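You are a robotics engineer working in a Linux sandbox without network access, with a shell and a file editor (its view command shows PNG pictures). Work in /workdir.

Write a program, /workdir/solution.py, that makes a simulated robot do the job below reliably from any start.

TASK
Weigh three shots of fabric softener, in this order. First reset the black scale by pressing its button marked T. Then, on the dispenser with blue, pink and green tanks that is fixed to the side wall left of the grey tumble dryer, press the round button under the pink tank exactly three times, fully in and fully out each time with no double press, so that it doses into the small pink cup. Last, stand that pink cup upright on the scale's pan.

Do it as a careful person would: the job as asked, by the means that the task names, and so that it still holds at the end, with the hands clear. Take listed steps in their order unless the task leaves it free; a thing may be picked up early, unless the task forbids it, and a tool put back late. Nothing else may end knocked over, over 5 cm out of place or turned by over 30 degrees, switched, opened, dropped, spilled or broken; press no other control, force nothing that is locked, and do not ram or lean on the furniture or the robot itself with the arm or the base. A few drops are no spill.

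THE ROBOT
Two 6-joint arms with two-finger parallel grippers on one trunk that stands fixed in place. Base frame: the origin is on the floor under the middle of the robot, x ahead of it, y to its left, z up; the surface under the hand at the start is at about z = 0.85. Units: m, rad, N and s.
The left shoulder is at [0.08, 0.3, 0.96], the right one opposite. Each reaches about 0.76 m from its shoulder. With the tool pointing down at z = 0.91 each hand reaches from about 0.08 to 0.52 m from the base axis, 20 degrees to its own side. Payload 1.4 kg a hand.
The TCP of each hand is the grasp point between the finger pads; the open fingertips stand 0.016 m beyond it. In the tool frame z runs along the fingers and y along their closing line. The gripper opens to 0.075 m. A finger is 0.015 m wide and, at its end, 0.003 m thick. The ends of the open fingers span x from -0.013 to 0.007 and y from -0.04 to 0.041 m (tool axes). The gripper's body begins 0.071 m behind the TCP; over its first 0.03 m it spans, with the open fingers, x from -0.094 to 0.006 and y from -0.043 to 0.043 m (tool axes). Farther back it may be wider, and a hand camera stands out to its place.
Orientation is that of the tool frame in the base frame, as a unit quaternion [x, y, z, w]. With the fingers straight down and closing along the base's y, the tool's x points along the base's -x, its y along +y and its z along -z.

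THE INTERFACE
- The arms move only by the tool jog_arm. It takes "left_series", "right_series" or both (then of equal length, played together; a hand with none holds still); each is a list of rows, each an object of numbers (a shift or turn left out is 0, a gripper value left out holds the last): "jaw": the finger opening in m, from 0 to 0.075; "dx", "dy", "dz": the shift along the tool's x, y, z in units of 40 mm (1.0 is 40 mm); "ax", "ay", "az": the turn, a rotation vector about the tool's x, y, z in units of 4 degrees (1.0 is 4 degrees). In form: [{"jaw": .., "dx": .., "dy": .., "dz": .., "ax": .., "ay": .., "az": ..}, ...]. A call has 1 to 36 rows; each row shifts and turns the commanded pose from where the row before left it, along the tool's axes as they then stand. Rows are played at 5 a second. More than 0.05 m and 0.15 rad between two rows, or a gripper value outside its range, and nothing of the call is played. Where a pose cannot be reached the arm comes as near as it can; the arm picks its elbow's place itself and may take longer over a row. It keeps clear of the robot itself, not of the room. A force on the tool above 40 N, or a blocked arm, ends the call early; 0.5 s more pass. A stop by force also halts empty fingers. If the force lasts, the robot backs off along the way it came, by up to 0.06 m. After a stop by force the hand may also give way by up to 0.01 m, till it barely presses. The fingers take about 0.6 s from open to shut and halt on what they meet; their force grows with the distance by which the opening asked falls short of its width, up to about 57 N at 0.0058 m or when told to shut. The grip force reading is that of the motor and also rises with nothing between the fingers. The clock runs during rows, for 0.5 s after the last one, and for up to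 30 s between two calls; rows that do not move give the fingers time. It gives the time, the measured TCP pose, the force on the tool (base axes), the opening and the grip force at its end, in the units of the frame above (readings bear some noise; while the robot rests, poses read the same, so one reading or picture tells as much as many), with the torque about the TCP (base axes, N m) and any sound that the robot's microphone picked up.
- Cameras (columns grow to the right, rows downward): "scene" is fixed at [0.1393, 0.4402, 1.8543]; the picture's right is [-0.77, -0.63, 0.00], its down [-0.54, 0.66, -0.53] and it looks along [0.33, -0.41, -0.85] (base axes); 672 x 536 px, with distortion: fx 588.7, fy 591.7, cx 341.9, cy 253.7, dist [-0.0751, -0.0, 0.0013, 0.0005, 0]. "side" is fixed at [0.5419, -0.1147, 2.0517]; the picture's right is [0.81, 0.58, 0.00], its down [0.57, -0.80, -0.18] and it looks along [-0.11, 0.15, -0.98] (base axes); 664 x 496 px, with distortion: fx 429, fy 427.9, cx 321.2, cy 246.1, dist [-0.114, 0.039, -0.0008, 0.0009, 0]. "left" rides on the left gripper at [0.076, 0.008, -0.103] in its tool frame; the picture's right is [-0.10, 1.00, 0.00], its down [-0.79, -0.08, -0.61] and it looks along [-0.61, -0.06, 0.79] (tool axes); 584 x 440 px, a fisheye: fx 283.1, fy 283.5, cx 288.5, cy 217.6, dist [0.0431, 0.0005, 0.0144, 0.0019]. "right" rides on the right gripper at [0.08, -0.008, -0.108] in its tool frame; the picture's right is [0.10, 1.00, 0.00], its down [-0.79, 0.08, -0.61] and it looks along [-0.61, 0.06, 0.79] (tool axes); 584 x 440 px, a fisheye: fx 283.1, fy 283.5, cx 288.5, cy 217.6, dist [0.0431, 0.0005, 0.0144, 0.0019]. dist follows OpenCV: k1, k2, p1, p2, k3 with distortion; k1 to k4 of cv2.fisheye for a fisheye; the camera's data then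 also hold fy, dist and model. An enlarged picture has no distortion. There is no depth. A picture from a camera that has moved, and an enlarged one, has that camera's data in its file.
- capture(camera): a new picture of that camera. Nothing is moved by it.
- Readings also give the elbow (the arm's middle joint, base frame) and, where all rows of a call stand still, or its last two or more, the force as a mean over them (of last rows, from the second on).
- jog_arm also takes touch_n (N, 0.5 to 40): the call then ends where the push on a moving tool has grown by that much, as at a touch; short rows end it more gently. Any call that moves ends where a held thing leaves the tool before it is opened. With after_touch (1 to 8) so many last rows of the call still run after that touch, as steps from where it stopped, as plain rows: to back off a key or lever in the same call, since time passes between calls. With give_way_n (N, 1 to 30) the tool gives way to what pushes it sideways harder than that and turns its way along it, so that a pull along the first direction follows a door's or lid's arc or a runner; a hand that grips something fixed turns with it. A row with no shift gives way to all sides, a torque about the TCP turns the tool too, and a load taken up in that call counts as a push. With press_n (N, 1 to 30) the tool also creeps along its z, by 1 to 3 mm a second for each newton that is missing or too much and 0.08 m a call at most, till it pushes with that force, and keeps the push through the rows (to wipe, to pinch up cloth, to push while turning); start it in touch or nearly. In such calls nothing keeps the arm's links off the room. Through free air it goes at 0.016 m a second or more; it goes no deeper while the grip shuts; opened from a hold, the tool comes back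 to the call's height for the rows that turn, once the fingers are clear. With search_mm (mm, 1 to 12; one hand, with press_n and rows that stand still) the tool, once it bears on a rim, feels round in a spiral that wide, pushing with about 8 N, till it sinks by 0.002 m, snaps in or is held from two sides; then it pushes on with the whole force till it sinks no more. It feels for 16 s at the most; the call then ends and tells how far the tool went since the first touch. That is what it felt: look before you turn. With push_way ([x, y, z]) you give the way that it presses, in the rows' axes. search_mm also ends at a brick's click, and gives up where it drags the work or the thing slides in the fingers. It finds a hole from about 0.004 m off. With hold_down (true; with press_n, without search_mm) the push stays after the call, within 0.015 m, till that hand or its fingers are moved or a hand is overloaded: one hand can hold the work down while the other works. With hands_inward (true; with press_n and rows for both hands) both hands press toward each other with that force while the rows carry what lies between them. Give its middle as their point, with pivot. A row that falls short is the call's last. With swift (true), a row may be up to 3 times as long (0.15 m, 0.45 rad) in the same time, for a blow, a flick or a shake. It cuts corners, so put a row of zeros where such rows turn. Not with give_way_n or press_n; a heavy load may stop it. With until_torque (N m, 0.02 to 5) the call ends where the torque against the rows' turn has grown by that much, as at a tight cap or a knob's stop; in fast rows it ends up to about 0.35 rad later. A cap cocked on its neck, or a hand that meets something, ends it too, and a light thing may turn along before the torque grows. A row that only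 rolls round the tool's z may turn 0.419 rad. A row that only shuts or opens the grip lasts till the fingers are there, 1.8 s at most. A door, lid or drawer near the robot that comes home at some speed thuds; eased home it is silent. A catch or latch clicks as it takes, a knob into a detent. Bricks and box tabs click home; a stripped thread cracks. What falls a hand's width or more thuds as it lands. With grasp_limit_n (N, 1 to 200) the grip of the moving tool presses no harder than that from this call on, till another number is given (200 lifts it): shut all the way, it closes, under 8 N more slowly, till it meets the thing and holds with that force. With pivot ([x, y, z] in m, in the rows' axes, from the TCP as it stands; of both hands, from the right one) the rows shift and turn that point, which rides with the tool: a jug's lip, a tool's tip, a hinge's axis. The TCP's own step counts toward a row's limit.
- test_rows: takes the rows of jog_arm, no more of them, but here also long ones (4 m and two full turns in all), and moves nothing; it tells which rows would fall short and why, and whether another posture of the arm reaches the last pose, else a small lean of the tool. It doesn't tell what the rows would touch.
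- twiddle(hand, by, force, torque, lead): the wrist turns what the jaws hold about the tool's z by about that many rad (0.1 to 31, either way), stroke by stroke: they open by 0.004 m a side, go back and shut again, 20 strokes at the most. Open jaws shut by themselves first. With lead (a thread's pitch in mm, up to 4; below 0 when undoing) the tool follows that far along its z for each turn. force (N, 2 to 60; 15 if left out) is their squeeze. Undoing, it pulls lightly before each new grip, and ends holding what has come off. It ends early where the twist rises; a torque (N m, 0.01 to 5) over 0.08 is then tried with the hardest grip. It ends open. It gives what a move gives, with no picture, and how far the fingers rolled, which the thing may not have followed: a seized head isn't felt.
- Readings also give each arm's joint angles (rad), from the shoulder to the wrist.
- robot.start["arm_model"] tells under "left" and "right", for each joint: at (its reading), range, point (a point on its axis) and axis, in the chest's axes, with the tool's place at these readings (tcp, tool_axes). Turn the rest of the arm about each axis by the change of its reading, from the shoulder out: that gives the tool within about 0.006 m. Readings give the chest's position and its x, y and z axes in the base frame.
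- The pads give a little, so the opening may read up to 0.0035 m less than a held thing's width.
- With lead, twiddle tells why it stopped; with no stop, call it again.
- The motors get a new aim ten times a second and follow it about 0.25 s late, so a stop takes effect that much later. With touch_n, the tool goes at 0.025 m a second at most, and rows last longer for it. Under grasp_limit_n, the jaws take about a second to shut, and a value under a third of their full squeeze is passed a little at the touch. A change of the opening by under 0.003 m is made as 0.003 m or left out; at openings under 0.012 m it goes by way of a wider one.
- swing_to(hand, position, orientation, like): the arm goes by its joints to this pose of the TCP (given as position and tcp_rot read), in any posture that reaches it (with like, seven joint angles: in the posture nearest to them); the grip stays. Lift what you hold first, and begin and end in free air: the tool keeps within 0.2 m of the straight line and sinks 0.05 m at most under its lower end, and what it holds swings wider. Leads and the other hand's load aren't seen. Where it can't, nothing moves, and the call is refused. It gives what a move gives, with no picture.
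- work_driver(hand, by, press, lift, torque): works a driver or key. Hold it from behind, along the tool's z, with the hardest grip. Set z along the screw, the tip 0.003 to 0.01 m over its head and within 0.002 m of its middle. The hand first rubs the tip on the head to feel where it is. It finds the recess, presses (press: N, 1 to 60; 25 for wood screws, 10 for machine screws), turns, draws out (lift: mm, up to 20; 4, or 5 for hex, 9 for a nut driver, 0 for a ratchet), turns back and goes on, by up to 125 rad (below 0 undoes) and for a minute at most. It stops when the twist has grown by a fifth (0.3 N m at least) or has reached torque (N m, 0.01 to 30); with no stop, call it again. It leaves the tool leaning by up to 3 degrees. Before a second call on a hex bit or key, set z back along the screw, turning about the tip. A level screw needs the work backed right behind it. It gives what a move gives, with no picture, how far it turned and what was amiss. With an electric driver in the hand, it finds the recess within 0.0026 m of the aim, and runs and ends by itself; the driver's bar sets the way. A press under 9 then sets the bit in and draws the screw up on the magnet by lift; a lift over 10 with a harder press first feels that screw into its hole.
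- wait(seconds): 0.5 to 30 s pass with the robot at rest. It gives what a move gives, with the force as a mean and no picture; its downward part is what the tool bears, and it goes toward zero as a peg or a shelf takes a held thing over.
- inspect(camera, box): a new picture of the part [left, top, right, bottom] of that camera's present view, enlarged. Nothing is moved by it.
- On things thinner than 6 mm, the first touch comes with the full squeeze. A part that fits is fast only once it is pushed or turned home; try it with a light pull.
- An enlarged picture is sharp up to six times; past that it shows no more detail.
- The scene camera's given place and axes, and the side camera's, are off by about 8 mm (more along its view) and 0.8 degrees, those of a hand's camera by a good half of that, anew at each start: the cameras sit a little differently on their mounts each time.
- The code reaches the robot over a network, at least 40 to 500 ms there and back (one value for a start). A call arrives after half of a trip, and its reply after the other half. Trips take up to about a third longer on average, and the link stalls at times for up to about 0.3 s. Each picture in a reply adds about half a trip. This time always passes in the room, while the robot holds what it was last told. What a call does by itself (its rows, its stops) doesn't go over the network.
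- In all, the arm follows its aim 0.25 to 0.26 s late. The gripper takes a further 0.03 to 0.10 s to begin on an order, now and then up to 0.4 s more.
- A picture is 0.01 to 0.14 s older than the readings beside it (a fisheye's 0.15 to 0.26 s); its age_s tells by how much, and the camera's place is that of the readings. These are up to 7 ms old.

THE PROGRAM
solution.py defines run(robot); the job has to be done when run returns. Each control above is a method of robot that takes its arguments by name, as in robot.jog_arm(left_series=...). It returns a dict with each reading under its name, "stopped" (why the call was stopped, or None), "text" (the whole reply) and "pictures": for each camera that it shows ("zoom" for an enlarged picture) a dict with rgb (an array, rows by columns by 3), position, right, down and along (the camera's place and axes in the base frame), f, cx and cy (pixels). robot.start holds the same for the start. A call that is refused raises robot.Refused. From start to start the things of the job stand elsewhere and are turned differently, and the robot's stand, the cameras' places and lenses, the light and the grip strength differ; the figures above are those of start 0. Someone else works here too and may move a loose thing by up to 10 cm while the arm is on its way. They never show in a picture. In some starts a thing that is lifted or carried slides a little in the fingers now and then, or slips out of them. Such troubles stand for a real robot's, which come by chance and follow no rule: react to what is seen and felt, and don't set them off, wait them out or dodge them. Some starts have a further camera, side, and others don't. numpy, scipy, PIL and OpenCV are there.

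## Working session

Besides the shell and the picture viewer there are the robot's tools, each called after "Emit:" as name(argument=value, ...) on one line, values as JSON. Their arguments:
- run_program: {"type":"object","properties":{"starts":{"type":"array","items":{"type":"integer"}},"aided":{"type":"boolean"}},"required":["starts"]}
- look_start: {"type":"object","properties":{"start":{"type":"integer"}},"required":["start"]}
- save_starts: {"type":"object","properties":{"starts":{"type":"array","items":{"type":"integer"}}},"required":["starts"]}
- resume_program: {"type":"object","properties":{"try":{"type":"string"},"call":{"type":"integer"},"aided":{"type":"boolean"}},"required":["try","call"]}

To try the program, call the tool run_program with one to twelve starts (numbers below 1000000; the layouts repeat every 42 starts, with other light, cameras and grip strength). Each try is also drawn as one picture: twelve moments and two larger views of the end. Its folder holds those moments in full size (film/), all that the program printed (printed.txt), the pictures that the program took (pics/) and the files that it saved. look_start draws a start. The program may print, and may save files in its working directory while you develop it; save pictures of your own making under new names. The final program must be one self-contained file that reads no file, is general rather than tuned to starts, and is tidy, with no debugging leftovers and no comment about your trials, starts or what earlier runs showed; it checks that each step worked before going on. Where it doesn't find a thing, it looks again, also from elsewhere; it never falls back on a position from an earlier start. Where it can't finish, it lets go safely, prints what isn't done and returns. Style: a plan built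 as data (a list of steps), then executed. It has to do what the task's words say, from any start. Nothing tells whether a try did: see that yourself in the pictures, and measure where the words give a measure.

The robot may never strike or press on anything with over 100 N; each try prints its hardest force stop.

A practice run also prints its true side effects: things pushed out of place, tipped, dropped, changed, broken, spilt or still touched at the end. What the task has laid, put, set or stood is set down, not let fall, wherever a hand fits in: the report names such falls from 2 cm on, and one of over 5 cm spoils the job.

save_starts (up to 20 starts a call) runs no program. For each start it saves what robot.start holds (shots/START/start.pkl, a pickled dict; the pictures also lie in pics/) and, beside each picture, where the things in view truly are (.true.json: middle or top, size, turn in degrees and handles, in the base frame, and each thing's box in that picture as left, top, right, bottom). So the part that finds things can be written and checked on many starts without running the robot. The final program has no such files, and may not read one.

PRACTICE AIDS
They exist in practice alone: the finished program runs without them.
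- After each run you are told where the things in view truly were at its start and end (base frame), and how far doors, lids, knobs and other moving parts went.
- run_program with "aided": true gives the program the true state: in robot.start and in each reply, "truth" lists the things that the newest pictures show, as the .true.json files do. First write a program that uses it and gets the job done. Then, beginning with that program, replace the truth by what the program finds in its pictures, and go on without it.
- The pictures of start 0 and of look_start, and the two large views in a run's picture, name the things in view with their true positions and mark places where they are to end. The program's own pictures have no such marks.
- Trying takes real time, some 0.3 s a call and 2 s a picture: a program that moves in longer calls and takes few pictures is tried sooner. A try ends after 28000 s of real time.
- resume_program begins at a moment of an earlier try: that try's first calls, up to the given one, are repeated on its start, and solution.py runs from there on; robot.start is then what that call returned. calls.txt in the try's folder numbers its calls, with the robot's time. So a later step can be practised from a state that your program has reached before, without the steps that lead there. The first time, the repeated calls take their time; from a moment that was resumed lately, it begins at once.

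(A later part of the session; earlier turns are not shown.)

```bash
cd /workdir && cat src/p3.py; cat src/dev.py
```

```text
# ---------------------------------------------------------------- the job

GRIP_HEIGHT = 0.042  # of the grasp point over the cup's foot
HOVER = 0.02         # of the cup's foot over a surface that it is carried across
SPOUT_PLAY = 0.01    # how far the cup may stand off its place under the spout


def holding(point, place, axes):
    """The tool pose with these axes that brings a point of the tool frame to a place."""
    return Pose(place - axes @ point, axes)


def pitch_of(pose):
    return np.degrees(np.arcsin(-pose.R[2, 2]))


def backed_off(pose):
    """Poses behind and above this one, to look from."""
    return [pose.moved(0.05 * UP + pose.R @ [0, aside, -back])
            for aside, back in ((0, 0.03), (0.05, 0.08), (-0.05, 0.08))]


def grasp_route(cup, yaw, pitch, look_pitch):
    """A pose to look at the cup from, one just short of it, and the one to grip it in."""
    point, axes = cup.t + GRIP_HEIGHT * UP, pointing(yaw, pitch)
    return [Pose(point - 0.1 * axes[:, 2] + 0.06 * UP, pointing(yaw, look_pitch)),
            Pose(point - 0.065 * axes[:, 2], axes), Pose(point, axes)]


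def push(arm, button, way, most):
    """Push the shut fingertips on a button till it clicks, then home, and let it out again.
    Till the click, the aim goes no more than most past the tool. Gives whether it clicked."""
    start, clicked = arm.aim, False
    while not clicked and (arm.aim.t - arm.tool.t) @ way < most:
        to_go = button - arm.tool(Fingers.TIP)
        if to_go @ way < -0.025:
            break
        aside = (to_go - (to_go @ way) * way) * (to_go @ way > 0.005)
        clicked = arm.command(arm.aim.moved(0.004 * way + 0.5 * aside))
    if clicked:
        arm.go(arm.aim.moved(0.013 * way), 0.004)
    arm.go(start.moved(-0.01 * way), 0.01)
    return clicked


class Job:
    """The steps of the job, and what is known of the room."""

    def __init__(self, robot):
        self.robot = robot
        self.left, self.right = Arm(robot, "left"), Arm(robot, "right")
        self.at = {}      # where each shape was seen last
        self.spot = None  # where the cup changes hands

    def over_tray(self, point):
        x, y, _ = self.at[DISPENSER].local(point)
        return abs(x) < Dispenser.TRAY[:, 0].max() and y > Dispenser.TRAY[:, 1].min()

    def over_scale(self, point):
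        return np.all(np.abs(self.at[SCALE].local(point)[:2]) < Scale.HALF)

    def beneath(self, point):
        """The place under a point: on the tray, the scale or the dryer."""
        if self.over_tray(point):
            return flat(point) + self.at[DISPENSER](Dispenser.CUP_PLACE) * UP
        return flat(point) + (self.at[SCALE].t - Scale.HEIGHT * (not self.over_scale(point))) * UP

    # ---- looking

    def see(self, arm, view, shape):
        """Note the shape's pose from a picture of this hand; gives whether it shows."""
        if shape is CUP and self.over_tray(self.at[CUP].t):
            self.see_tray(arm, view)
        pose = locate(view, shape, self.at.get(shape))
        if pose:
            self.at[shape] = upright(pose(CUP.anchor) - CUP.anchor) if shape is CUP else arm.level(view, pose)
        return bool(pose)

    def see_tray(self, arm, view):
        """From below, the tray hides part of the cup; from above, it tells where the spout is."""
        dispenser = self.at[DISPENSER]
        if dispenser.local(view.eye)[2] < Dispenser.CUP_PLACE[2] + 0.01:
            view.hide(dispenser(Dispenser.TRAY), 6)
            return
        pose, agree = fit(view, DISPENSER, dispenser, DISPENSER.slack)
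        if agree > 0.6:
            self.at[DISPENSER] = arm.level(view, pose)

    def see_from_afar(self, shape):
        for camera in sorted({"scene", "side"} & set(self.robot.start["pictures"])):
            picture = self.robot.capture(camera=camera)["pictures"][camera]
            pose = locate(View(picture, camera_of(picture)), shape, self.at.get(shape))
            if pose:
                self.at[shape] = pose.moved(0, -pose.lean())
                return True
        return False

    def seek(self, arm, shapes, lookouts):
        """Look from each of these poses in turn, and then through the fixed cameras."""
        for pose in filter(arm.reaches, lookouts):
            arm.go(pose)
            view = arm.look()
            if all(self.see(arm, view, shape) for shape in shapes):
                return
        for shape in shapes:
            if not self.see_from_afar(shape):
                raise Trouble(shape.name + " is not to be seen")

    def close_in(self, arm, shape, route):
        """Go through the poses that route gives for the shape's place, and at each look till the
        place is confirmed. Where the shape is gone or has been moved, back out and begin anew."""
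        passed = []
        for _ in range(12):
            before = self.at[shape]
            poses = route(before)
            pace, play = (0.012, 0.008) if passed else (0.02, 0.03)
            arm.settle(poses[len(passed)], pace, play / 3)
            seen = self.see(arm, arm.look(), shape)
            shift = length(self.at[shape].t - before.t)
            if not seen or shift > 0.04:
                while passed:
                    arm.go(passed.pop(), 0.02)
            elif shift < play:
                passed.append(arm.aim)
            if not seen:
                self.seek(arm, [shape], backed_off(arm.aim))
            if len(passed) == len(poses):
                return
        raise Trouble(shape.name + " does not show where it is expected")

    # ---- routes: lists of tool poses

    def tare_route(self, scale):
        button = scale(Scale.BUTTON)
        yaw = self.right.azimuth(button)
        shifts = 0.1 * UP - 0.03 * heading(yaw), 0.025 * UP, 0.008 * heading(yaw)
        return self.right.first_reached(
            ([holding(Fingers.TIP, button + shift, pointing(yaw, pitch)) for shift in shifts]
             for pitch in (68, 62, 56, 50, 44, 38)), "the T button")[:2]

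    def pump_route(self, dispenser):
        way = dispenser.R[:, 1]
        return self.left.first_reached(
            ([holding(Fingers.TIP, dispenser([0, depth, height]), pointing(bearing(way) - slant, pitch))
              for depth, height, pitch in ((-0.11, 0.07, 15), (-0.025, 0, 5), (0.03, 0, 5))]
             for slant in (5, 12, 20, 28)), "the dispenser's button")[:2]

    def tray_route(self, cup):
        """A cup far back on the tray is taken level and short, to keep the hand off the buttons."""
        dispenser = self.at[DISPENSER]
        way, too_deep = dispenser.R[:, 1], dispenser.local(cup.t)[1] - Dispenser.CUP_PLACE[1] - SPOUT_PLAY
        cup, pitch = cup.moved(-np.clip(too_deep, 0, 0.009) * way), 1 if too_deep > 0 else 6
        return self.left.first_reached(
            (grasp_route(cup, bearing(way) - slant, pitch, 22) for slant in (5, 12, 20)), "the cup on the tray")

    def spot_route(self, spot, pitch=6):
        """The left hand's way to a spot on the dryer; its low camera stays before the edge."""
        yaw = self.left.azimuth(spot)
        return [Pose(spot + (GRIP_HEIGHT + height) * UP + ahead * heading(yaw), pointing(yaw, pitch))
                for ahead, height in ((-0.12, 0.055), (0, HOVER), (0.012, 0))]

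    def dryer_route(self, cup):
        """The cup is taken as steeply as the hand can still hold it over the pan."""
        arm, pan = self.right, self.at[SCALE](Scale.PAN)
        pitches = [pitch for pitch in (42, 38)
                   if arm.reaches(Pose(pan + 0.06 * UP, pointing(arm.azimuth(pan), pitch)), bend=EASY_BEND)]
        return arm.first_reached((grasp_route(cup, arm.azimuth(cup.t), pitch, pitch + more)
                                  for pitch in pitches + [35] for more in (15, 8, 0)), "the cup")

    def pan_route(self, scale):
        arm, pan = self.right, scale(Scale.PAN)
        yaw = arm.azimuth(pan)
        axes = pointing(yaw, pitch_of(arm.trail[0]))
        return arm.first_reached(
            ([holding(arm.held.t, pan + (ahead - short) * heading(yaw) + height * UP, axes)
              for ahead, height in ((-0.03, HOVER + 0.005), (0, HOVER), (0.008, HOVER))]
             for short in (0, 0.013, 0.026, 0.04)), "the pan")[:2]

    # ---- handling the cup

    def pick_up(self, arm, route, lift):
        arm.jaws(OPEN)
        self.close_in(arm, CUP, lambda cup: route(cup)[:2])
        grip = route(self.at[CUP])[2]
        arm.settle(grip, 0.015)
        arm.jaws(0)
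        if not arm.grips():
            raise Trouble("the fingers do not close on the cup")
        arm.held, arm.trail = arm.tool.inverse() @ self.at[CUP], []
        arm.held.t[1] = 0
        arm.settle(grip.moved(lift * UP), 0.01, within=0.004)

    @staticmethod
    def check_hold(arm):
        """See how the cup sits in the fingers now."""
        slack = [0.008, 0.008, 0.008, 0.1, 0.1, 0.001]
        pose, agree = fit(arm.look(with_cup=True), CUP, arm.tool @ arm.held, slack, level=False)
        if agree > 0.6:
            arm.held = arm.tool.inverse() @ pose

    def set_down(self, arm, place):
        """Lower the cup till the surface bears it, let go and draw the fingers back."""
        heights = [arm.tool.t[2]]
        while heights[-3:][0] - heights[-1] > 0.002 or heights[-1] - arm.aim.t[2] < 0.012:
            to_go = place - arm.tool(arm.held.t)
            if to_go[2] > 0.03:
                raise Trouble("nothing bears the cup")
            arm.command(arm.aim.moved(-0.004 * UP + 0.5 * flat(to_go) * (to_go[2] < -0.01)))
            heights.append(arm.tool.t[2])
        self.at[CUP], arm.held = upright(arm.tool(arm.held.t)), None
        arm.command(arm.aim.moved(0.006 * UP))
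        arm.jaws(OPEN)
        arm.withdraw()

    def recover(self, arm):
        """After trouble: put the cup back if the hand still has it, and draw the hand back."""
        if arm.held:
            with suppress(Trouble):
                for pose in [arm.aim] + arm.trail[::-1]:
                    arm.go(pose, 0.02)
                self.set_down(arm, self.at[CUP].t)
                return
        if arm.held and arm.grips():
            raise Trouble("the cup cannot be put back")
        if arm.held:
            self.at[CUP], arm.held = upright(self.beneath(arm.tool(arm.held.t))), None
        if arm.gap > 0.005:
            arm.jaws(OPEN)
        arm.withdraw()

    # ---- steps

    def draw_in(self, arm):
        arm.go(Pose(arm.base + 0.19 * heading(arm.azimuth(arm.tool.t)) + (arm.tool.t[2] + 0.04) * UP, arm.tool.R))

    def park(self, arm, place):
        arm.go(arm.around(*place))

    def find(self, arm, shape, places):
        lookouts = [arm.around(*place) for place in places]
        for pose in filter(arm.reaches, lookouts):
            arm.go(pose)
            if arm.calibrate():
                break
        arm.jaws(0)
        self.seek(arm, [shape], lookouts)

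    def tare(self, arm):
        arm.jaws(0)
        self.close_in(arm, SCALE, self.tare_route)
        if not push(arm, self.at[SCALE](Scale.BUTTON), -UP, 0.028):
            raise Trouble("the T button does not click")
        arm.go(self.tare_route(self.at[SCALE])[0])

    def face_dispenser(self, arm):
        self.close_in(arm, DISPENSER, lambda dispenser: self.pump_route(dispenser)[:1])
        self.at[CUP] = upright(self.at[DISPENSER](Dispenser.CUP_PLACE))

    def cup_is_under_spout(self, arm):
        self.close_in(arm, CUP, lambda cup: self.tray_route(cup)[:1])
        return length(flat(self.at[DISPENSER].local(self.at[CUP].t) - Dispenser.CUP_PLACE)) < SPOUT_PLAY

    def cup_under_spout(self, arm):
        if self.cup_is_under_spout(arm):
            return
        self.pick_up(arm, self.tray_route, 0.015)
        place = self.at[DISPENSER](Dispenser.CUP_PLACE)
        arm.settle(holding(arm.held.t, place + 0.015 * UP, arm.aim.R), 0.01)
        self.set_down(arm, place)
        if not self.cup_is_under_spout(arm):
            raise Trouble("the cup does not stand under the pink tank")

    def aim_at_pump(self, arm):
        arm.jaws(0)
        self.close_in(arm, DISPENSER, lambda dispenser: self.pump_route(dispenser)[1:])

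    def press_pump(self, arm):
        if not push(arm, self.at[DISPENSER].t, self.at[DISPENSER].R[:, 1], 0.04):
            raise Trouble("the dispenser's button does not click")

    def choose_spot(self, arm):
        """Find a bare spot near the dryer's front edge that the left hand reaches."""
        beside = self.at[SCALE]([0.12, -0.05, 0])
        yaw = arm.azimuth(beside)
        lookouts = [holding(arm.mount.t, beside - back * heading(yaw) + height * UP, pointing(yaw, pitch))
                    for back, height, pitch in ((0.26, 0.24, 72), (0.29, 0.24, 62), (0.22, 0.2, 76))]
        for pose in filter(arm.reaches, lookouts):
            arm.go(pose)
            view = arm.look()
            if self.see(arm, view, SCALE) and (spots := bare_spots(view, self.at[SCALE])):
                with suppress(Trouble):
                    route = self.left.first_reached(map(self.spot_route, spots), "a spot")
                    self.spot = self.beneath(route[1].t)
                    return
        raise Trouble("no bare spot for the cup shows on the dryer")

    def cup_to_dryer(self, arm):
        if not self.over_tray(self.at[CUP].t):
            return
        self.cup_under_spout(arm)
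        self.pick_up(arm, self.tray_route, 0.015)
        before, over, _ = arm.first_reached([self.spot_route(self.spot, pitch_of(arm.aim))], "the dryer")
        arm.go(arm.aim.moved(-0.12 * unit(flat(arm.aim.R[:, 2]))), 0.015)
        arm.go(before, 0.025)
        self.check_hold(arm)
        arm.settle(holding(arm.held.t, self.spot + (HOVER + 0.01) * UP, over.R), within=0.004)
        self.set_down(arm, self.spot)

    def cup_is_on_pan(self, arm):
        if not self.over_scale(self.at[CUP].t):
            return False
        self.seek(arm, [SCALE, CUP], backed_off(arm.aim))
        return np.all(np.abs(self.at[SCALE].local(self.at[CUP].t) - Scale.PAN) < Scale.PAN_PLAY)

    def cup_to_pan(self, arm):
        if self.cup_is_on_pan(arm):
            return
        self.pick_up(arm, self.dryer_route, Scale.HEIGHT + HOVER)
        self.check_hold(arm)
        self.close_in(arm, SCALE, self.pan_route)
        self.check_hold(arm)
        over = self.pan_route(self.at[SCALE])[-1]
        self.set_down(arm, over(arm.held.t) - HOVER * UP)
        if not self.cup_is_on_pan(arm):
            raise Trouble("the cup does not stand on the pan")


# ---------------------------------------------------------------- the plan

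Step = namedtuple("Step", "what side action arguments tries", defaults=((), 3))

# Places of a hand: azimuth, radius and height about its arm's first joint, and the fingers' pitch.
SCALE_LOOKOUTS = [(0, 0.3, 1.1, 42), (-20, 0.25, 1.18, 35), (20, 0.3, 1.08, 55)]
DISPENSER_LOOKOUTS = [(-12, 0.25, 1.18, 18), (-35, 0.25, 1.1, 25), (5, 0.19, 1.2, 30)]

PLAN = [
    Step("draw the right hand in", "right", Job.draw_in),
    Step("find the scale", "right", Job.find, (SCALE, SCALE_LOOKOUTS)),
    Step("reset the scale", "right", Job.tare),
    Step("draw the left hand in", "left", Job.draw_in),
    Step("find the dispenser", "left", Job.find, (DISPENSER, DISPENSER_LOOKOUTS)),
    Step("face the dispenser", "left", Job.face_dispenser),
    *[step for shot in (1, 2, 3) for step in (
        Step(f"have the cup under the pink tank for shot {shot}", "left", Job.cup_under_spout, tries=4),
        Step(f"aim at the button for shot {shot}", "left", Job.aim_at_pump),
        Step(f"press the button for shot {shot}", "left", Job.press_pump, tries=1))],
    Step("choose a spot on the dryer", "right", Job.choose_spot),
    Step("make way for the left hand", "right", Job.park, [(-60, 0.28, 1.12, 45)]),
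    Step("stand the cup on the dryer", "left", Job.cup_to_dryer, tries=5),
    Step("take the left hand clear", "left", Job.park, [(-20, 0.28, 1.08, 30)]),
    Step("stand the cup on the pan", "right", Job.cup_to_pan, tries=5),
    Step("take the right hand clear", "right", Job.park, [(0, 0.3, 1.1, 50)]),
]


def carry_out(job, step):
    """Do a step; after trouble, make the hand safe and try again as often as the step allows."""
    arm = getattr(job, step.side)
    for tries_left in reversed(range(step.tries)):
        try:
            return step.action(job, arm, *step.arguments)
        except (Trouble, job.robot.Refused):
            job.recover(arm)
            if not tries_left:
                raise


def run(robot):
    job = Job(robot)
    for number, step in enumerate(PLAN):
        try:
            carry_out(job, step)
        except (Trouble, robot.Refused) as trouble:
            print(f"Stopped: {trouble}. Not done: " + "; ".join(rest.what for rest in PLAN[number:]) + ".")
            return
    print("Done: the scale is reset, three shots are dosed and the cup stands on the pan.")


# ================= practice-only logging =================
import pickle, traceback, builtins
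_TR = []
def print(*a):
    line = " ".join(map(str, a)); _TR.append(line)
    if not line.startswith(("  ", "==")): builtins.print(line)
np.set_printoptions(precision=4, suppress=True, linewidth=200)
_LOG = {"views": [], "fits": [], "calls": []}
_S = {"truth": None, "step": "", "tool": {}, "n": 0}
_vi, _vh, _loc, _fit, _fe = View.__init__, View.hide, locate, fit, front_edge
def _init(self, picture, camera):
    _vi(self, picture, camera)
    self.rec = dict(picture=picture, camera=(camera.t, camera.R), hides=[], truth=_S["truth"], step=_S["step"], reply=_S.get("last"), cam=_S.get("cam"), n=_S["n"])
    self.idx = len(_LOG["views"]); _LOG["views"].append(self.rec)
def _hide(self, points, margin=4):
    self.rec["hides"].append((self.camera.local(points), margin)); _vh(self, points, margin)
View.__init__, View.hide = _init, _hide
_TRUE = {"the scale": ("powder scale", "centre", 0.009), "the dispenser": ("softener dispenser button", "handles", 0), "the pink cup": ("softener cup", "centre", -0.03)}
def _true(name):
    if name not in _TRUE: return None
    n, k, dz = _TRUE[name]
    for t in _S["truth"] or []:
        if t["name"] == n: return np.array(t[k], float).reshape(-1)[:3] + dz * UP
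def fit(view, shape, start, slack, level=True):
    pose, agree = _fit(view, shape, start, slack, level)
    name = getattr(shape, "name", "fingers")
    like = likeness(view, shape, pose.t[None], pose.R[None])[0] if name != "fingers" else 0
    _LOG["fits"].append((view.idx, name, (start.t, start.R), slack, level, (pose.t, pose.R), agree, like, (view.camera.t, view.camera.R)))
    tr = _true(name)
    if name != "fingers": print(f"      fit v{view.idx} {name} agree {agree:.2f} like {like:.2f} t {pose.t} lean {np.degrees(pose.lean()[:2]).round(1)} yaw {bearing(pose.R[:,1]):.1f} moved {((pose.t-start.t)*1000).round(0)} err {None if tr is None else ((pose.t-tr)*1000).round(0)}")
    return pose, agree
def locate(view, shape, expected=None):
    pose = _loc(view, shape, expected)
    _LOG.setdefault("locs", []).append((view.idx, shape.name, expected and (expected.t, expected.R), pose and (pose.t, pose.R), (view.camera.t, view.camera.R)))
    if pose is None: print("      NOT FOUND", shape.name, view.idx)
    return pose
def front_edge(view, scale):
    e = _fe(view, scale)
    _LOG.setdefault("edges", []).append((view.idx, (scale.t, scale.R), e and (e.t, e.R), (view.camera.t, view.camera.R)))
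    print("      edge", e and (e.t, bearing(e.R[:, 0])))
    return e
_bs = bare_spots
def bare_spots(view, scale):
    r = _bs(view, scale); print("      spots", [round(float(scale.local(p)[0]), 2) for p in r]); return r
_cal = Arm.calibrate
def _calib(self):
    m = self.mount; ok = _cal(self); print("      calib", self.side, ok, max(f[6] for f in _LOG["fits"][-9:]), ((self.mount.t - m.t) * 1000).round(1)); return ok
Arm.calibrate = _calib
_play0 = Arm._play
def _play(self, rows, **kw):
    try: return _play0(self, rows, **kw)
    finally:
        r = _S["last"]
        ex = [l for l in r["text"].split("\n") if not l.startswith(("clock", "left_", "right_", "chest", "right joints", "left joints"))]
        now = [(t["name"][:8], t["now"]) for t in r.get("truth") or [] if "button" in t["name"] and abs(t.get("now", 0)) > 0.0002]
        print(f"  {_S['n']} t{r['clock']} {self.side[0]} n{len(rows)} p {self.tool.t} lag {((self.aim.t-self.tool.t)*1000).round(1)} rot {np.degrees(rotvec(self.tool.R.T@self.aim.R)).round(1)} f {r[self.side+'_wrist_force']} gap {self.gap} el {r[self.side+'_joint angles'][3]}", now or "", ex or "")
Arm._play = _play
class _Robot:
    def __init__(self, robot): self._r = robot; self.start = robot.start; self.Refused = robot.Refused; _S["last"] = {k: v for k, v in robot.start.items() if k != "pictures"}
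    def __getattr__(self, name):
        def call(**kw):
            r = getattr(self._r, name)(**kw); _S["n"] += 1
            if "truth" in r: _S["truth"] = r["truth"]
            if "left_position" in r: _S["last"] = r
            _S["cam"] = kw.get("camera")
            _LOG["calls"].append((name, _S["step"], kw, {k: v for k, v in r.items() if k != "pictures"}))
            return r
        return call
def _wrap(what, step):
    def go(*a, **k):
        _S["step"] = what; print("==", what)
        try: return step(*a, **k)
        except Trouble as t: print("!! trouble:", what, t); raise
    return go
PLAN = [p._replace(action=_wrap(p.what, p.action)) for p in PLAN]
_ch = Job.check_hold
def _check_hold(arm):
    h = arm.held; _ch(arm); print("      hold", (arm.held.t * 1000).round(1), "change", ((arm.held.t - h.t) * 1000).round(1), "lean", np.degrees((arm.tool @ arm.held).lean()[:2]).round(1))
Job.check_hold = staticmethod(_check_hold)
_cu = Job.cup_is_under_spout
def _cup_is_under(self, arm):
    ok = _cu(self, arm); print("      spout off", ((self.at[DISPENSER].local(self.at[CUP].t) - Dispenser.CUP_PLACE) * 1000).round(1), ok); return ok
Job.cup_is_under_spout = _cup_is_under
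_cp = Job.cup_is_on_pan
def _cup_is_on(self, arm):
    ok = _cp(self, arm); print("      pan off", ((self.at[SCALE].local(self.at[CUP].t) - Scale.PAN) * 1000).round(1), ok); return ok
Job.cup_is_on_pan = _cup_is_on
_push = push
def push(arm, button, way, most):
    n = len(_LOG["calls"]); ok = _push(arm, button, way, most); rs = [c[3] for c in _LOG["calls"][n:]]
    tips = [(Pose(r[arm.side + "_position"], Rotation.from_quat(r[arm.side + "_tcp_rot"]).as_matrix() @ arm.skew)(Fingers.TIP) - button) for r in rs]
    k = int(np.argmax([t @ way for t in tips]))
    print("      push", ok, "clicks", sum(r["text"].count("click") for r in rs), "tip", (tips[k] * 1000).round(1), "depth %.1f" % (tips[k] @ way * 1000), "force %.0f" % length(np.array(rs[k][arm.side + "_wrist_force"])), "skew", np.degrees(rotvec(arm.skew)).round(1))
    return ok
_run = run
def run(robot):
    try: _run(_Robot(robot))
    except Exception: print(traceback.format_exc())
    finally: pickle.dump(_LOG, open("dev.pkl", "wb")); open("trace.txt", "w").write("\n".join(_TR) + "\n")
```

Emit:
run_program(starts=[6,7,8,9,10,11,12,13], aided=true)

```text
start 6: the program ran to its end; ended at 198 s after 132 calls; force stops 0; side effects: none; picture: runs/011_start6/film.png
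truly, at the start (base frame, m): powder scale tare button middle [0.544, -0.226, 0.869], slid to -0.0 (shut 0.0, open 0.002); softener dispenser button middle [0.558, 0.303, 1.172], slid to -0.0 (shut 0.0, open 0.005); softener cup middle [0.571, 0.317, 1.03], turned -135.0 degrees; powder scale pan top [0.656, -0.26, 0.868], turned -135.0 degrees; tumble dryer program dial middle [0.403, -0.255, 0.776], turned to 0.0 degrees (shut 0.0, open 315.0); tumble dryer power button middle [0.3, -0.37, 0.76], slid to -0.0 (shut 0.0, open 0.002); powder scale middle [0.643, -0.247, 0.859], turned -135.0 degrees; tumble dryer water tank middle [0.592, -0.184, 0.768], slid to 0.0 (shut 0.0, open 0.2); tumble dryer start button middle [0.225, -0.445, 0.76], slid to -0.0 (shut 0.0, open 0.002); powder cup middle [0.665, -0.467, 0.88], turned -135.0 degrees; dehumidifier button middle [0.233, 0.403, 0.563], slid to -0.0 (shut 0.0, open 0.003); detergent dispenser button middle [0.498, 0.363, 1.172], slid to -0.0 (shut 0.0, open 0.005); dehumidifier plug middle [0.331, 0.642, 0.7], turned -45.0 degrees; soap dispenser button middle [0.618, 0.243, 1.172], slid to -0.0 (shut 0.0, open 0.005); hand vacuum middle [0.722, -0.579, 0.926], turned -135.0 degrees; washing machine soap drawer middle [0.164, -0.652, 0.77], slid to 0.0 (shut 0.0, open 0.2)
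truly, at the end (base frame, m): powder scale tare button middle [0.544, -0.226, 0.869], slid to -0.0 (shut 0.0, open 0.002); softener dispenser button middle [0.558, 0.303, 1.172], slid to -0.0 (shut 0.0, open 0.005); softener cup middle [0.662, -0.257, 0.898], turned 134.0 degrees; powder scale pan top [0.656, -0.26, 0.868], turned -135.0 degrees; detergent dispenser button middle [0.498, 0.363, 1.172], slid to -0.0 (shut 0.0, open 0.005); soap dispenser button middle [0.618, 0.243, 1.172], slid to -0.0 (shut 0.0, open 0.005); tumble dryer program dial middle [0.403, -0.255, 0.776], turned to 0.0 degrees (shut 0.0, open 315.0); tumble dryer power button middle [0.3, -0.37, 0.76], slid to -0.0 (shut 0.0, open 0.002); powder scale middle [0.643, -0.247, 0.859], turned -135.0 degrees; tumble dryer start button middle [0.225, -0.445, 0.76], slid to -0.0 (shut 0.0, open 0.002); powder cup middle [0.665, -0.467, 0.88], turned -135.0 degrees; tumble dryer water tank middle [0.592, -0.184, 0.768], slid to 0.0 (shut 0.0, open 0.2)
truly, parts that move: powder scale tare button slides from 0 (shut) to 2 (open) mm: -0 at the start, -0 to 2 on the way, -0 at the end; softener dispenser button slides from 0 (shut) to 5 (open) mm: -0 at the start, -0 to 5 on the way, -0 at the end; tumble dryer program dial turns from 0 (shut) to 315 (open) degrees: 0 at the start, 0 to 0 on the way, 0 at the end; tumble dryer power button slides from 0 (shut) to 2 (open) mm: -0 at the start, -0 to -0 on the way, -0 at the end; tumble dryer water tank slides from 0 (shut) to 200 (open) mm: 0 at the start, 0 to 0 on the way, 0 at the end; tumble dryer start button slides from 0 (shut) to 2 (open) mm: -0 at the start, -0 to -0 on the way, -0 at the end; dehumidifier button slides from 0 (shut) to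 3 (open) mm: -0 at the start, -0 to -0 on the way, -0 at the end; detergent dispenser button slides from 0 (shut) to 5 (open) mm: -0 at the start, -0 to -0 on the way, -0 at the end
Done: the scale is reset, three shots are dosed and the cup stands on the pan.

start 7: the program ran to its end; ended at 176 s after 146 calls; force stops 0; side effects: none; picture: runs/011_start7/film.png
truly, at the start (base frame, m): powder scale tare button middle [0.544, -0.226, 0.869], slid to -0.0 (shut 0.0, open 0.002); softener dispenser button middle [0.558, 0.303, 1.172], slid to -0.0 (shut 0.0, open 0.005); softener cup middle [0.571, 0.317, 1.03], turned -135.0 degrees; powder scale pan top [0.656, -0.26, 0.868], turned -135.0 degrees; tumble dryer program dial middle [0.403, -0.255, 0.776], turned to 0.0 degrees (shut 0.0, open 315.0); tumble dryer power button middle [0.3, -0.37, 0.76], slid to -0.0 (shut 0.0, open 0.002); tumble dryer start button middle [0.225, -0.445, 0.76], slid to -0.0 (shut 0.0, open 0.002); powder scale middle [0.643, -0.247, 0.859], turned -135.0 degrees; tumble dryer water tank middle [0.592, -0.184, 0.768], slid to 0.0 (shut 0.0, open 0.2); powder cup middle [0.665, -0.467, 0.88], turned -135.0 degrees; dehumidifier button middle [0.233, 0.403, 0.563], slid to -0.0 (shut 0.0, open 0.003); detergent dispenser button middle [0.498, 0.363, 1.172], slid to -0.0 (shut 0.0, open 0.005); dehumidifier plug middle [0.331, 0.642, 0.7], turned -45.0 degrees; hand vacuum middle [0.722, -0.579, 0.926], turned -135.0 degrees; soap dispenser button middle [0.618, 0.243, 1.172], slid to -0.0 (shut 0.0, open 0.005); washing machine soap drawer middle [0.164, -0.652, 0.77], slid to 0.0 (shut 0.0, open 0.2)
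truly, at the end (base frame, m): powder scale tare button middle [0.544, -0.226, 0.869], slid to -0.0 (shut 0.0, open 0.002); softener dispenser button middle [0.558, 0.303, 1.172], slid to -0.0 (shut 0.0, open 0.005); softener cup middle [0.664, -0.258, 0.898], turned 135.0 degrees; powder scale pan top [0.656, -0.26, 0.868], turned -135.0 degrees; detergent dispenser button middle [0.498, 0.363, 1.172], slid to -0.0 (shut 0.0, open 0.005); soap dispenser button middle [0.618, 0.243, 1.172], slid to -0.0 (shut 0.0, open 0.005); tumble dryer program dial middle [0.403, -0.255, 0.776], turned to 0.0 degrees (shut 0.0, open 315.0); tumble dryer power button middle [0.3, -0.37, 0.76], slid to -0.0 (shut 0.0, open 0.002); powder scale middle [0.643, -0.247, 0.859], turned -135.0 degrees; tumble dryer start button middle [0.225, -0.445, 0.76], slid to -0.0 (shut 0.0, open 0.002); powder cup middle [0.665, -0.467, 0.88], turned -135.0 degrees; tumble dryer water tank middle [0.592, -0.184, 0.768], slid to 0.0 (shut 0.0, open 0.2)
truly, parts that move: powder scale tare button slides from 0 (shut) to 2 (open) mm: -0 at the start, -0 to 2 on the way, -0 at the end; softener dispenser button slides from 0 (shut) to 5 (open) mm: -0 at the start, -0 to 5 on the way, -0 at the end; tumble dryer program dial turns from 0 (shut) to 315 (open) degrees: 0 at the start, 0 to 0 on the way, 0 at the end; tumble dryer power button slides from 0 (shut) to 2 (open) mm: -0 at the start, -0 to -0 on the way, -0 at the end; tumble dryer start button slides from 0 (shut) to 2 (open) mm: -0 at the start, -0 to -0 on the way, -0 at the end; tumble dryer water tank slides from 0 (shut) to 200 (open) mm: 0 at the start, 0 to 0 on the way, 0 at the end; dehumidifier button slides from 0 (shut) to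 3 (open) mm: -0 at the start, -0 to -0 on the way, -0 at the end; detergent dispenser button slides from 0 (shut) to 5 (open) mm: -0 at the start, -0 to -0 on the way, -0 at the end
Done: the scale is reset, three shots are dosed and the cup stands on the pan.

start 8: the program ran to its end; ended at 184 s after 138 calls; force stops 0; side effects: none; picture: runs/011_start8/film.png
truly, at the start (base frame, m): powder scale tare button middle [0.544, -0.226, 0.869], slid to -0.0 (shut 0.0, open 0.002); softener dispenser button middle [0.558, 0.303, 1.172], slid to -0.0 (shut 0.0, open 0.005); softener cup middle [0.571, 0.317, 1.03], turned -135.0 degrees; powder scale pan top [0.656, -0.26, 0.868], turned -135.0 degrees; tumble dryer program dial middle [0.403, -0.255, 0.776], turned to 0.0 degrees (shut 0.0, open 315.0); tumble dryer power button middle [0.3, -0.37, 0.76], slid to -0.0 (shut 0.0, open 0.002); tumble dryer start button middle [0.225, -0.445, 0.76], slid to -0.0 (shut 0.0, open 0.002); powder scale middle [0.643, -0.247, 0.859], turned -135.0 degrees; tumble dryer water tank middle [0.592, -0.184, 0.768], slid to 0.0 (shut 0.0, open 0.2); powder cup middle [0.665, -0.467, 0.88], turned -135.0 degrees; dehumidifier button middle [0.233, 0.403, 0.563], slid to -0.0 (shut 0.0, open 0.003); detergent dispenser button middle [0.498, 0.363, 1.172], slid to -0.0 (shut 0.0, open 0.005); dehumidifier plug middle [0.331, 0.642, 0.7], turned -45.0 degrees; hand vacuum middle [0.722, -0.579, 0.926], turned -135.0 degrees; soap dispenser button middle [0.618, 0.243, 1.172], slid to -0.0 (shut 0.0, open 0.005); washing machine soap drawer middle [0.164, -0.652, 0.77], slid to 0.0 (shut 0.0, open 0.2)
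truly, at the end (base frame, m): powder scale tare button middle [0.544, -0.226, 0.869], slid to -0.0 (shut 0.0, open 0.002); softener dispenser button middle [0.558, 0.303, 1.172], slid to -0.0 (shut 0.0, open 0.005); softener cup middle [0.662, -0.258, 0.898], turned 132.0 degrees; powder scale pan top [0.656, -0.26, 0.868], turned -135.0 degrees; detergent dispenser button middle [0.498, 0.363, 1.172], slid to -0.0 (shut 0.0, open 0.005); soap dispenser button middle [0.618, 0.243, 1.172], slid to -0.0 (shut 0.0, open 0.005); tumble dryer program dial middle [0.403, -0.255, 0.776], turned to 0.0 degrees (shut 0.0, open 315.0); tumble dryer power button middle [0.3, -0.37, 0.76], slid to -0.0 (shut 0.0, open 0.002); powder scale middle [0.643, -0.247, 0.859], turned -135.0 degrees; tumble dryer start button middle [0.225, -0.445, 0.76], slid to -0.0 (shut 0.0, open 0.002); powder cup middle [0.665, -0.467, 0.88], turned -135.0 degrees; tumble dryer water tank middle [0.592, -0.184, 0.768], slid to 0.0 (shut 0.0, open 0.2)
truly, parts that move: powder scale tare button slides from 0 (shut) to 2 (open) mm: -0 at the start, -0 to 2 on the way, -0 at the end; softener dispenser button slides from 0 (shut) to 5 (open) mm: -0 at the start, -0 to 5 on the way, -0 at the end; tumble dryer program dial turns from 0 (shut) to 315 (open) degrees: 0 at the start, 0 to 0 on the way, 0 at the end; tumble dryer power button slides from 0 (shut) to 2 (open) mm: -0 at the start, -0 to -0 on the way, -0 at the end; tumble dryer start button slides from 0 (shut) to 2 (open) mm: -0 at the start, -0 to -0 on the way, -0 at the end; tumble dryer water tank slides from 0 (shut) to 200 (open) mm: 0 at the start, 0 to 0 on the way, 0 at the end; dehumidifier button slides from 0 (shut) to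 3 (open) mm: -0 at the start, -0 to -0 on the way, -0 at the end; detergent dispenser button slides from 0 (shut) to 5 (open) mm: -0 at the start, -0 to -0 on the way, -0 at the end
Done: the scale is reset, three shots are dosed and the cup stands on the pan.

start 9: the program ran to its end; ended at 178 s after 137 calls; force stops 0; side effects: none; picture: runs/011_start9/film.png
truly, at the start (base frame, m): powder scale tare button middle [0.544, -0.226, 0.869], slid to -0.0 (shut 0.0, open 0.002); softener dispenser button middle [0.558, 0.303, 1.172], slid to -0.0 (shut 0.0, open 0.005); softener cup middle [0.571, 0.317, 1.03], turned -135.0 degrees; powder scale pan top [0.656, -0.26, 0.868], turned -135.0 degrees; tumble dryer program dial middle [0.403, -0.255, 0.776], turned to 0.0 degrees (shut 0.0, open 315.0); tumble dryer power button middle [0.3, -0.37, 0.76], slid to -0.0 (shut 0.0, open 0.002); powder scale middle [0.643, -0.247, 0.859], turned -135.0 degrees; tumble dryer water tank middle [0.592, -0.184, 0.768], slid to 0.0 (shut 0.0, open 0.2); tumble dryer start button middle [0.225, -0.445, 0.76], slid to -0.0 (shut 0.0, open 0.002); powder cup middle [0.665, -0.467, 0.88], turned -135.0 degrees; dehumidifier button middle [0.233, 0.403, 0.563], slid to -0.0 (shut 0.0, open 0.003); detergent dispenser button middle [0.498, 0.363, 1.172], slid to -0.0 (shut 0.0, open 0.005); dehumidifier plug middle [0.331, 0.642, 0.7], turned -45.0 degrees; soap dispenser button middle [0.618, 0.243, 1.172], slid to -0.0 (shut 0.0, open 0.005); hand vacuum middle [0.722, -0.579, 0.926], turned -135.0 degrees; washing machine soap drawer middle [0.164, -0.652, 0.77], slid to 0.0 (shut 0.0, open 0.2)
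truly, at the end (base frame, m): powder scale tare button middle [0.544, -0.226, 0.869], slid to -0.0 (shut 0.0, open 0.002); softener dispenser button middle [0.558, 0.303, 1.172], slid to -0.0 (shut 0.0, open 0.005); softener cup middle [0.661, -0.257, 0.898], turned 132.0 degrees; powder scale pan top [0.656, -0.26, 0.868], turned -135.0 degrees; detergent dispenser button middle [0.498, 0.363, 1.172], slid to -0.0 (shut 0.0, open 0.005); soap dispenser button middle [0.618, 0.243, 1.172], slid to -0.0 (shut 0.0, open 0.005); tumble dryer program dial middle [0.403, -0.255, 0.776], turned to 0.0 degrees (shut 0.0, open 315.0); tumble dryer power button middle [0.3, -0.37, 0.76], slid to -0.0 (shut 0.0, open 0.002); powder scale middle [0.643, -0.247, 0.859], turned -135.0 degrees; tumble dryer start button middle [0.225, -0.445, 0.76], slid to -0.0 (shut 0.0, open 0.002); powder cup middle [0.665, -0.467, 0.88], turned -135.0 degrees; tumble dryer water tank middle [0.592, -0.184, 0.768], slid to 0.0 (shut 0.0, open 0.2)
truly, parts that move: powder scale tare button slides from 0 (shut) to 2 (open) mm: -0 at the start, -0 to 2 on the way, -0 at the end; softener dispenser button slides from 0 (shut) to 5 (open) mm: -0 at the start, -0 to 5 on the way, -0 at the end; tumble dryer program dial turns from 0 (shut) to 315 (open) degrees: 0 at the start, 0 to 0 on the way, 0 at the end; tumble dryer power button slides from 0 (shut) to 2 (open) mm: -0 at the start, -0 to -0 on the way, -0 at the end; tumble dryer water tank slides from 0 (shut) to 200 (open) mm: 0 at the start, 0 to 0 on the way, 0 at the end; tumble dryer start button slides from 0 (shut) to 2 (open) mm: -0 at the start, -0 to -0 on the way, -0 at the end; dehumidifier button slides from 0 (shut) to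 3 (open) mm: -0 at the start, -0 to -0 on the way, -0 at the end; detergent dispenser button slides from 0 (shut) to 5 (open) mm: -0 at the start, -0 to -0 on the way, -0 at the end
Done: the scale is reset, three shots are dosed and the cup stands on the pan.

start 10: the program ran to its end; ended at 207 s after 134 calls; force stops 0; side effects: none; picture: runs/011_start10/film.png
truly, at the start (base frame, m): powder scale tare button middle [0.544, -0.226, 0.869], slid to -0.0 (shut 0.0, open 0.002); softener dispenser button middle [0.558, 0.303, 1.172], slid to -0.0 (shut 0.0, open 0.005); softener cup middle [0.571, 0.317, 1.03], turned -135.0 degrees; powder scale pan top [0.656, -0.26, 0.868], turned -135.0 degrees; tumble dryer program dial middle [0.403, -0.255, 0.776], turned to 0.0 degrees (shut 0.0, open 315.0); tumble dryer power button middle [0.3, -0.37, 0.76], slid to -0.0 (shut 0.0, open 0.002); powder scale middle [0.643, -0.247, 0.859], turned -135.0 degrees; tumble dryer water tank middle [0.592, -0.184, 0.768], slid to 0.0 (shut 0.0, open 0.2); tumble dryer start button middle [0.225, -0.445, 0.76], slid to -0.0 (shut 0.0, open 0.002); powder cup middle [0.665, -0.467, 0.88], turned -135.0 degrees; dehumidifier button middle [0.233, 0.403, 0.563], slid to -0.0 (shut 0.0, open 0.003); detergent dispenser button middle [0.498, 0.363, 1.172], slid to -0.0 (shut 0.0, open 0.005); dehumidifier plug middle [0.331, 0.642, 0.7], turned -45.0 degrees; soap dispenser button middle [0.618, 0.243, 1.172], slid to -0.0 (shut 0.0, open 0.005); hand vacuum middle [0.722, -0.579, 0.926], turned -135.0 degrees; washing machine soap drawer middle [0.164, -0.652, 0.77], slid to 0.0 (shut 0.0, open 0.2)
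truly, at the end (base frame, m): powder scale tare button middle [0.544, -0.226, 0.869], slid to -0.0 (shut 0.0, open 0.002); softener dispenser button middle [0.558, 0.303, 1.172], slid to -0.0 (shut 0.0, open 0.005); softener cup middle [0.659, -0.258, 0.898], turned 125.0 degrees; powder scale pan top [0.656, -0.26, 0.868], turned -135.0 degrees; detergent dispenser button middle [0.498, 0.363, 1.172], slid to -0.0 (shut 0.0, open 0.005); soap dispenser button middle [0.618, 0.243, 1.172], slid to -0.0 (shut 0.0, open 0.005); tumble dryer program dial middle [0.403, -0.255, 0.776], turned to 0.0 degrees (shut 0.0, open 315.0); tumble dryer power button middle [0.3, -0.37, 0.76], slid to -0.0 (shut 0.0, open 0.002); powder scale middle [0.643, -0.247, 0.859], turned -135.0 degrees; tumble dryer start button middle [0.225, -0.445, 0.76], slid to -0.0 (shut 0.0, open 0.002); powder cup middle [0.665, -0.467, 0.88], turned -135.0 degrees; tumble dryer water tank middle [0.592, -0.184, 0.768], slid to 0.0 (shut 0.0, open 0.2)
truly, parts that move: powder scale tare button slides from 0 (shut) to 2 (open) mm: -0 at the start, -0 to 2 on the way, -0 at the end; softener dispenser button slides from 0 (shut) to 5 (open) mm: -0 at the start, -0 to 5 on the way, -0 at the end; tumble dryer program dial turns from 0 (shut) to 315 (open) degrees: 0 at the start, 0 to 0 on the way, 0 at the end; tumble dryer power button slides from 0 (shut) to 2 (open) mm: -0 at the start, -0 to -0 on the way, -0 at the end; tumble dryer water tank slides from 0 (shut) to 200 (open) mm: 0 at the start, 0 to 0 on the way, 0 at the end; tumble dryer start button slides from 0 (shut) to 2 (open) mm: -0 at the start, -0 to -0 on the way, -0 at the end; dehumidifier button slides from 0 (shut) to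 3 (open) mm: -0 at the start, -0 to -0 on the way, -0 at the end; detergent dispenser button slides from 0 (shut) to 5 (open) mm: -0 at the start, -0 to -0 on the way, -0 at the end
Done: the scale is reset, three shots are dosed and the cup stands on the pan.

start 11: the program ran to its end; ended at 228 s after 139 calls; force stops 0; side effects: none; picture: runs/011_start11/film.png
truly, at the start (base frame, m): powder scale tare button middle [0.544, -0.226, 0.869], slid to -0.0 (shut 0.0, open 0.002); softener dispenser button middle [0.558, 0.303, 1.172], slid to -0.0 (shut 0.0, open 0.005); softener cup middle [0.571, 0.317, 1.03], turned -135.0 degrees; powder scale pan top [0.656, -0.26, 0.868], turned -135.0 degrees; tumble dryer program dial middle [0.403, -0.255, 0.776], turned to 0.0 degrees (shut 0.0, open 315.0); tumble dryer power button middle [0.3, -0.37, 0.76], slid to -0.0 (shut 0.0, open 0.002); powder scale middle [0.643, -0.247, 0.859], turned -135.0 degrees; tumble dryer water tank middle [0.592, -0.184, 0.768], slid to 0.0 (shut 0.0, open 0.2); tumble dryer start button middle [0.225, -0.445, 0.76], slid to -0.0 (shut 0.0, open 0.002); powder cup middle [0.665, -0.467, 0.88], turned -135.0 degrees; dehumidifier button middle [0.233, 0.403, 0.563], slid to -0.0 (shut 0.0, open 0.003); detergent dispenser button middle [0.498, 0.363, 1.172], slid to -0.0 (shut 0.0, open 0.005); dehumidifier plug middle [0.331, 0.642, 0.7], turned -45.0 degrees; soap dispenser button middle [0.618, 0.243, 1.172], slid to -0.0 (shut 0.0, open 0.005); hand vacuum middle [0.722, -0.579, 0.926], turned -135.0 degrees; washing machine soap drawer middle [0.164, -0.652, 0.77], slid to 0.0 (shut 0.0, open 0.2)
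truly, at the end (base frame, m): powder scale tare button middle [0.544, -0.226, 0.869], slid to -0.0 (shut 0.0, open 0.002); softener dispenser button middle [0.558, 0.303, 1.172], slid to -0.0 (shut 0.0, open 0.005); softener cup middle [0.662, -0.258, 0.898], turned 130.0 degrees; powder scale pan top [0.656, -0.26, 0.868], turned -135.0 degrees; detergent dispenser button middle [0.498, 0.363, 1.172], slid to -0.0 (shut 0.0, open 0.005); soap dispenser button middle [0.618, 0.243, 1.172], slid to -0.0 (shut 0.0, open 0.005); tumble dryer program dial middle [0.403, -0.255, 0.776], turned to 0.0 degrees (shut 0.0, open 315.0); tumble dryer power button middle [0.3, -0.37, 0.76], slid to -0.0 (shut 0.0, open 0.002); powder scale middle [0.643, -0.247, 0.859], turned -135.0 degrees; tumble dryer start button middle [0.225, -0.445, 0.76], slid to -0.0 (shut 0.0, open 0.002); powder cup middle [0.665, -0.467, 0.88], turned -135.0 degrees; tumble dryer water tank middle [0.592, -0.184, 0.768], slid to 0.0 (shut 0.0, open 0.2)
truly, parts that move: powder scale tare button slides from 0 (shut) to 2 (open) mm: -0 at the start, -0 to 2 on the way, -0 at the end; softener dispenser button slides from 0 (shut) to 5 (open) mm: -0 at the start, -0 to 5 on the way, -0 at the end; tumble dryer program dial turns from 0 (shut) to 315 (open) degrees: 0 at the start, 0 to 0 on the way, 0 at the end; tumble dryer power button slides from 0 (shut) to 2 (open) mm: -0 at the start, -0 to -0 on the way, -0 at the end; tumble dryer water tank slides from 0 (shut) to 200 (open) mm: 0 at the start, 0 to 0 on the way, 0 at the end; tumble dryer start button slides from 0 (shut) to 2 (open) mm: -0 at the start, -0 to -0 on the way, -0 at the end; dehumidifier button slides from 0 (shut) to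 3 (open) mm: -0 at the start, -0 to -0 on the way, -0 at the end; detergent dispenser button slides from 0 (shut) to 5 (open) mm: -0 at the start, -0 to -0 on the way, -0 at the end
Done: the scale is reset, three shots are dosed and the cup stands on the pan.

start 12: the program ran to its end; ended at 194 s after 139 calls; force stops 0; side effects: none; picture: runs/011_start12/film.png
truly, at the start (base frame, m): powder scale tare button middle [0.544, -0.226, 0.869], slid to -0.0 (shut 0.0, open 0.002); softener dispenser button middle [0.558, 0.303, 1.172], slid to -0.0 (shut 0.0, open 0.005); softener cup middle [0.571, 0.317, 1.03], turned -135.0 degrees; powder scale pan top [0.656, -0.26, 0.868], turned -135.0 degrees; tumble dryer program dial middle [0.403, -0.255, 0.776], turned to 0.0 degrees (shut 0.0, open 315.0); tumble dryer power button middle [0.3, -0.37, 0.76], slid to -0.0 (shut 0.0, open 0.002); powder scale middle [0.643, -0.247, 0.859], turned -135.0 degrees; tumble dryer water tank middle [0.592, -0.184, 0.768], slid to 0.0 (shut 0.0, open 0.2); tumble dryer start button middle [0.225, -0.445, 0.76], slid to -0.0 (shut 0.0, open 0.002); powder cup middle [0.665, -0.467, 0.88], turned -135.0 degrees; dehumidifier button middle [0.233, 0.403, 0.563], slid to -0.0 (shut 0.0, open 0.003); detergent dispenser button middle [0.498, 0.363, 1.172], slid to -0.0 (shut 0.0, open 0.005); dehumidifier plug middle [0.331, 0.642, 0.7], turned -45.0 degrees; hand vacuum middle [0.722, -0.579, 0.926], turned -135.0 degrees; soap dispenser button middle [0.618, 0.243, 1.172], slid to -0.0 (shut 0.0, open 0.005); washing machine soap drawer middle [0.164, -0.652, 0.77], slid to 0.0 (shut 0.0, open 0.2)
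truly, at the end (base frame, m): powder scale tare button middle [0.544, -0.226, 0.869], slid to -0.0 (shut 0.0, open 0.002); softener dispenser button middle [0.558, 0.303, 1.172], slid to -0.0 (shut 0.0, open 0.005); softener cup middle [0.661, -0.257, 0.898], turned 129.0 degrees; powder scale pan top [0.656, -0.26, 0.868], turned -135.0 degrees; detergent dispenser button middle [0.498, 0.363, 1.172], slid to -0.0 (shut 0.0, open 0.005); soap dispenser button middle [0.618, 0.243, 1.172], slid to -0.0 (shut 0.0, open 0.005); tumble dryer program dial middle [0.403, -0.255, 0.776], turned to 0.0 degrees (shut 0.0, open 315.0); tumble dryer power button middle [0.3, -0.37, 0.76], slid to -0.0 (shut 0.0, open 0.002); powder scale middle [0.643, -0.247, 0.859], turned -135.0 degrees; tumble dryer start button middle [0.225, -0.445, 0.76], slid to -0.0 (shut 0.0, open 0.002); powder cup middle [0.665, -0.467, 0.88], turned -135.0 degrees; tumble dryer water tank middle [0.592, -0.184, 0.768], slid to 0.0 (shut 0.0, open 0.2)
truly, parts that move: powder scale tare button slides from 0 (shut) to 2 (open) mm: -0 at the start, -0 to 2 on the way, -0 at the end; softener dispenser button slides from 0 (shut) to 5 (open) mm: -0 at the start, -0 to 5 on the way, -0 at the end; tumble dryer program dial turns from 0 (shut) to 315 (open) degrees: 0 at the start, 0 to 0 on the way, 0 at the end; tumble dryer power button slides from 0 (shut) to 2 (open) mm: -0 at the start, -0 to -0 on the way, -0 at the end; tumble dryer water tank slides from 0 (shut) to 200 (open) mm: 0 at the start, 0 to 0 on the way, 0 at the end; tumble dryer start button slides from 0 (shut) to 2 (open) mm: -0 at the start, -0 to -0 on the way, -0 at the end; dehumidifier button slides from 0 (shut) to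 3 (open) mm: -0 at the start, -0 to -0 on the way, -0 at the end; detergent dispenser button slides from 0 (shut) to 5 (open) mm: -0 at the start, -0 to -0 on the way, -0 at the end
Done: the scale is reset, three shots are dosed and the cup stands on the pan.

start 13: the program ran to its end; ended at 178 s after 139 calls; force stops 0; side effects: none; picture: runs/011_start13/film.png
truly, at the start (base frame, m): powder scale tare button middle [0.544, -0.226, 0.869], slid to -0.0 (shut 0.0, open 0.002); softener dispenser button middle [0.558, 0.303, 1.172], slid to -0.0 (shut 0.0, open 0.005); softener cup middle [0.571, 0.317, 1.03], turned -135.0 degrees; powder scale pan top [0.656, -0.26, 0.868], turned -135.0 degrees; tumble dryer program dial middle [0.403, -0.255, 0.776], turned to 0.0 degrees (shut 0.0, open 315.0); tumble dryer power button middle [0.3, -0.37, 0.76], slid to -0.0 (shut 0.0, open 0.002); powder scale middle [0.643, -0.247, 0.859], turned -135.0 degrees; tumble dryer water tank middle [0.592, -0.184, 0.768], slid to 0.0 (shut 0.0, open 0.2); tumble dryer start button middle [0.225, -0.445, 0.76], slid to -0.0 (shut 0.0, open 0.002); powder cup middle [0.665, -0.467, 0.88], turned -135.0 degrees; dehumidifier button middle [0.233, 0.403, 0.563], slid to -0.0 (shut 0.0, open 0.003); detergent dispenser button middle [0.498, 0.363, 1.172], slid to -0.0 (shut 0.0, open 0.005); dehumidifier plug middle [0.331, 0.642, 0.7], turned -45.0 degrees; hand vacuum middle [0.722, -0.579, 0.926], turned -135.0 degrees; soap dispenser button middle [0.618, 0.243, 1.172], slid to -0.0 (shut 0.0, open 0.005); washing machine soap drawer middle [0.164, -0.652, 0.77], slid to 0.0 (shut 0.0, open 0.2)
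truly, at the end (base frame, m): powder scale tare button middle [0.544, -0.226, 0.869], slid to -0.0 (shut 0.0, open 0.002); softener dispenser button middle [0.558, 0.303, 1.172], slid to -0.0 (shut 0.0, open 0.005); softener cup middle [0.662, -0.258, 0.898], turned 131.0 degrees; powder scale pan top [0.656, -0.26, 0.868], turned -135.0 degrees; detergent dispenser button middle [0.498, 0.363, 1.172], slid to -0.0 (shut 0.0, open 0.005); soap dispenser button middle [0.618, 0.243, 1.172], slid to -0.0 (shut 0.0, open 0.005); tumble dryer program dial middle [0.403, -0.255, 0.776], turned to 0.0 degrees (shut 0.0, open 315.0); tumble dryer power button middle [0.3, -0.37, 0.76], slid to -0.0 (shut 0.0, open 0.002); powder scale middle [0.643, -0.247, 0.859], turned -135.0 degrees; tumble dryer start button middle [0.225, -0.445, 0.76], slid to -0.0 (shut 0.0, open 0.002); powder cup middle [0.665, -0.467, 0.88], turned -135.0 degrees; tumble dryer water tank middle [0.592, -0.184, 0.768], slid to 0.0 (shut 0.0, open 0.2)
truly, parts that move: powder scale tare button slides from 0 (shut) to 2 (open) mm: -0 at the start, -0 to 2 on the way, -0 at the end; softener dispenser button slides from 0 (shut) to 5 (open) mm: -0 at the start, -0 to 5 on the way, -0 at the end; tumble dryer program dial turns from 0 (shut) to 315 (open) degrees: 0 at the start, 0 to 0 on the way, 0 at the end; tumble dryer power button slides from 0 (shut) to 2 (open) mm: -0 at the start, -0 to -0 on the way, -0 at the end; tumble dryer water tank slides from 0 (shut) to 200 (open) mm: 0 at the start, 0 to 0 on the way, 0 at the end; tumble dryer start button slides from 0 (shut) to 2 (open) mm: -0 at the start, -0 to -0 on the way, -0 at the end; dehumidifier button slides from 0 (shut) to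 3 (open) mm: -0 at the start, -0 to -0 on the way, -0 at the end; detergent dispenser button slides from 0 (shut) to 5 (open) mm: -0 at the start, -0 to -0 on the way, -0 at the end
Done: the scale is reset, three shots are dosed and the cup stands on the pan.
```

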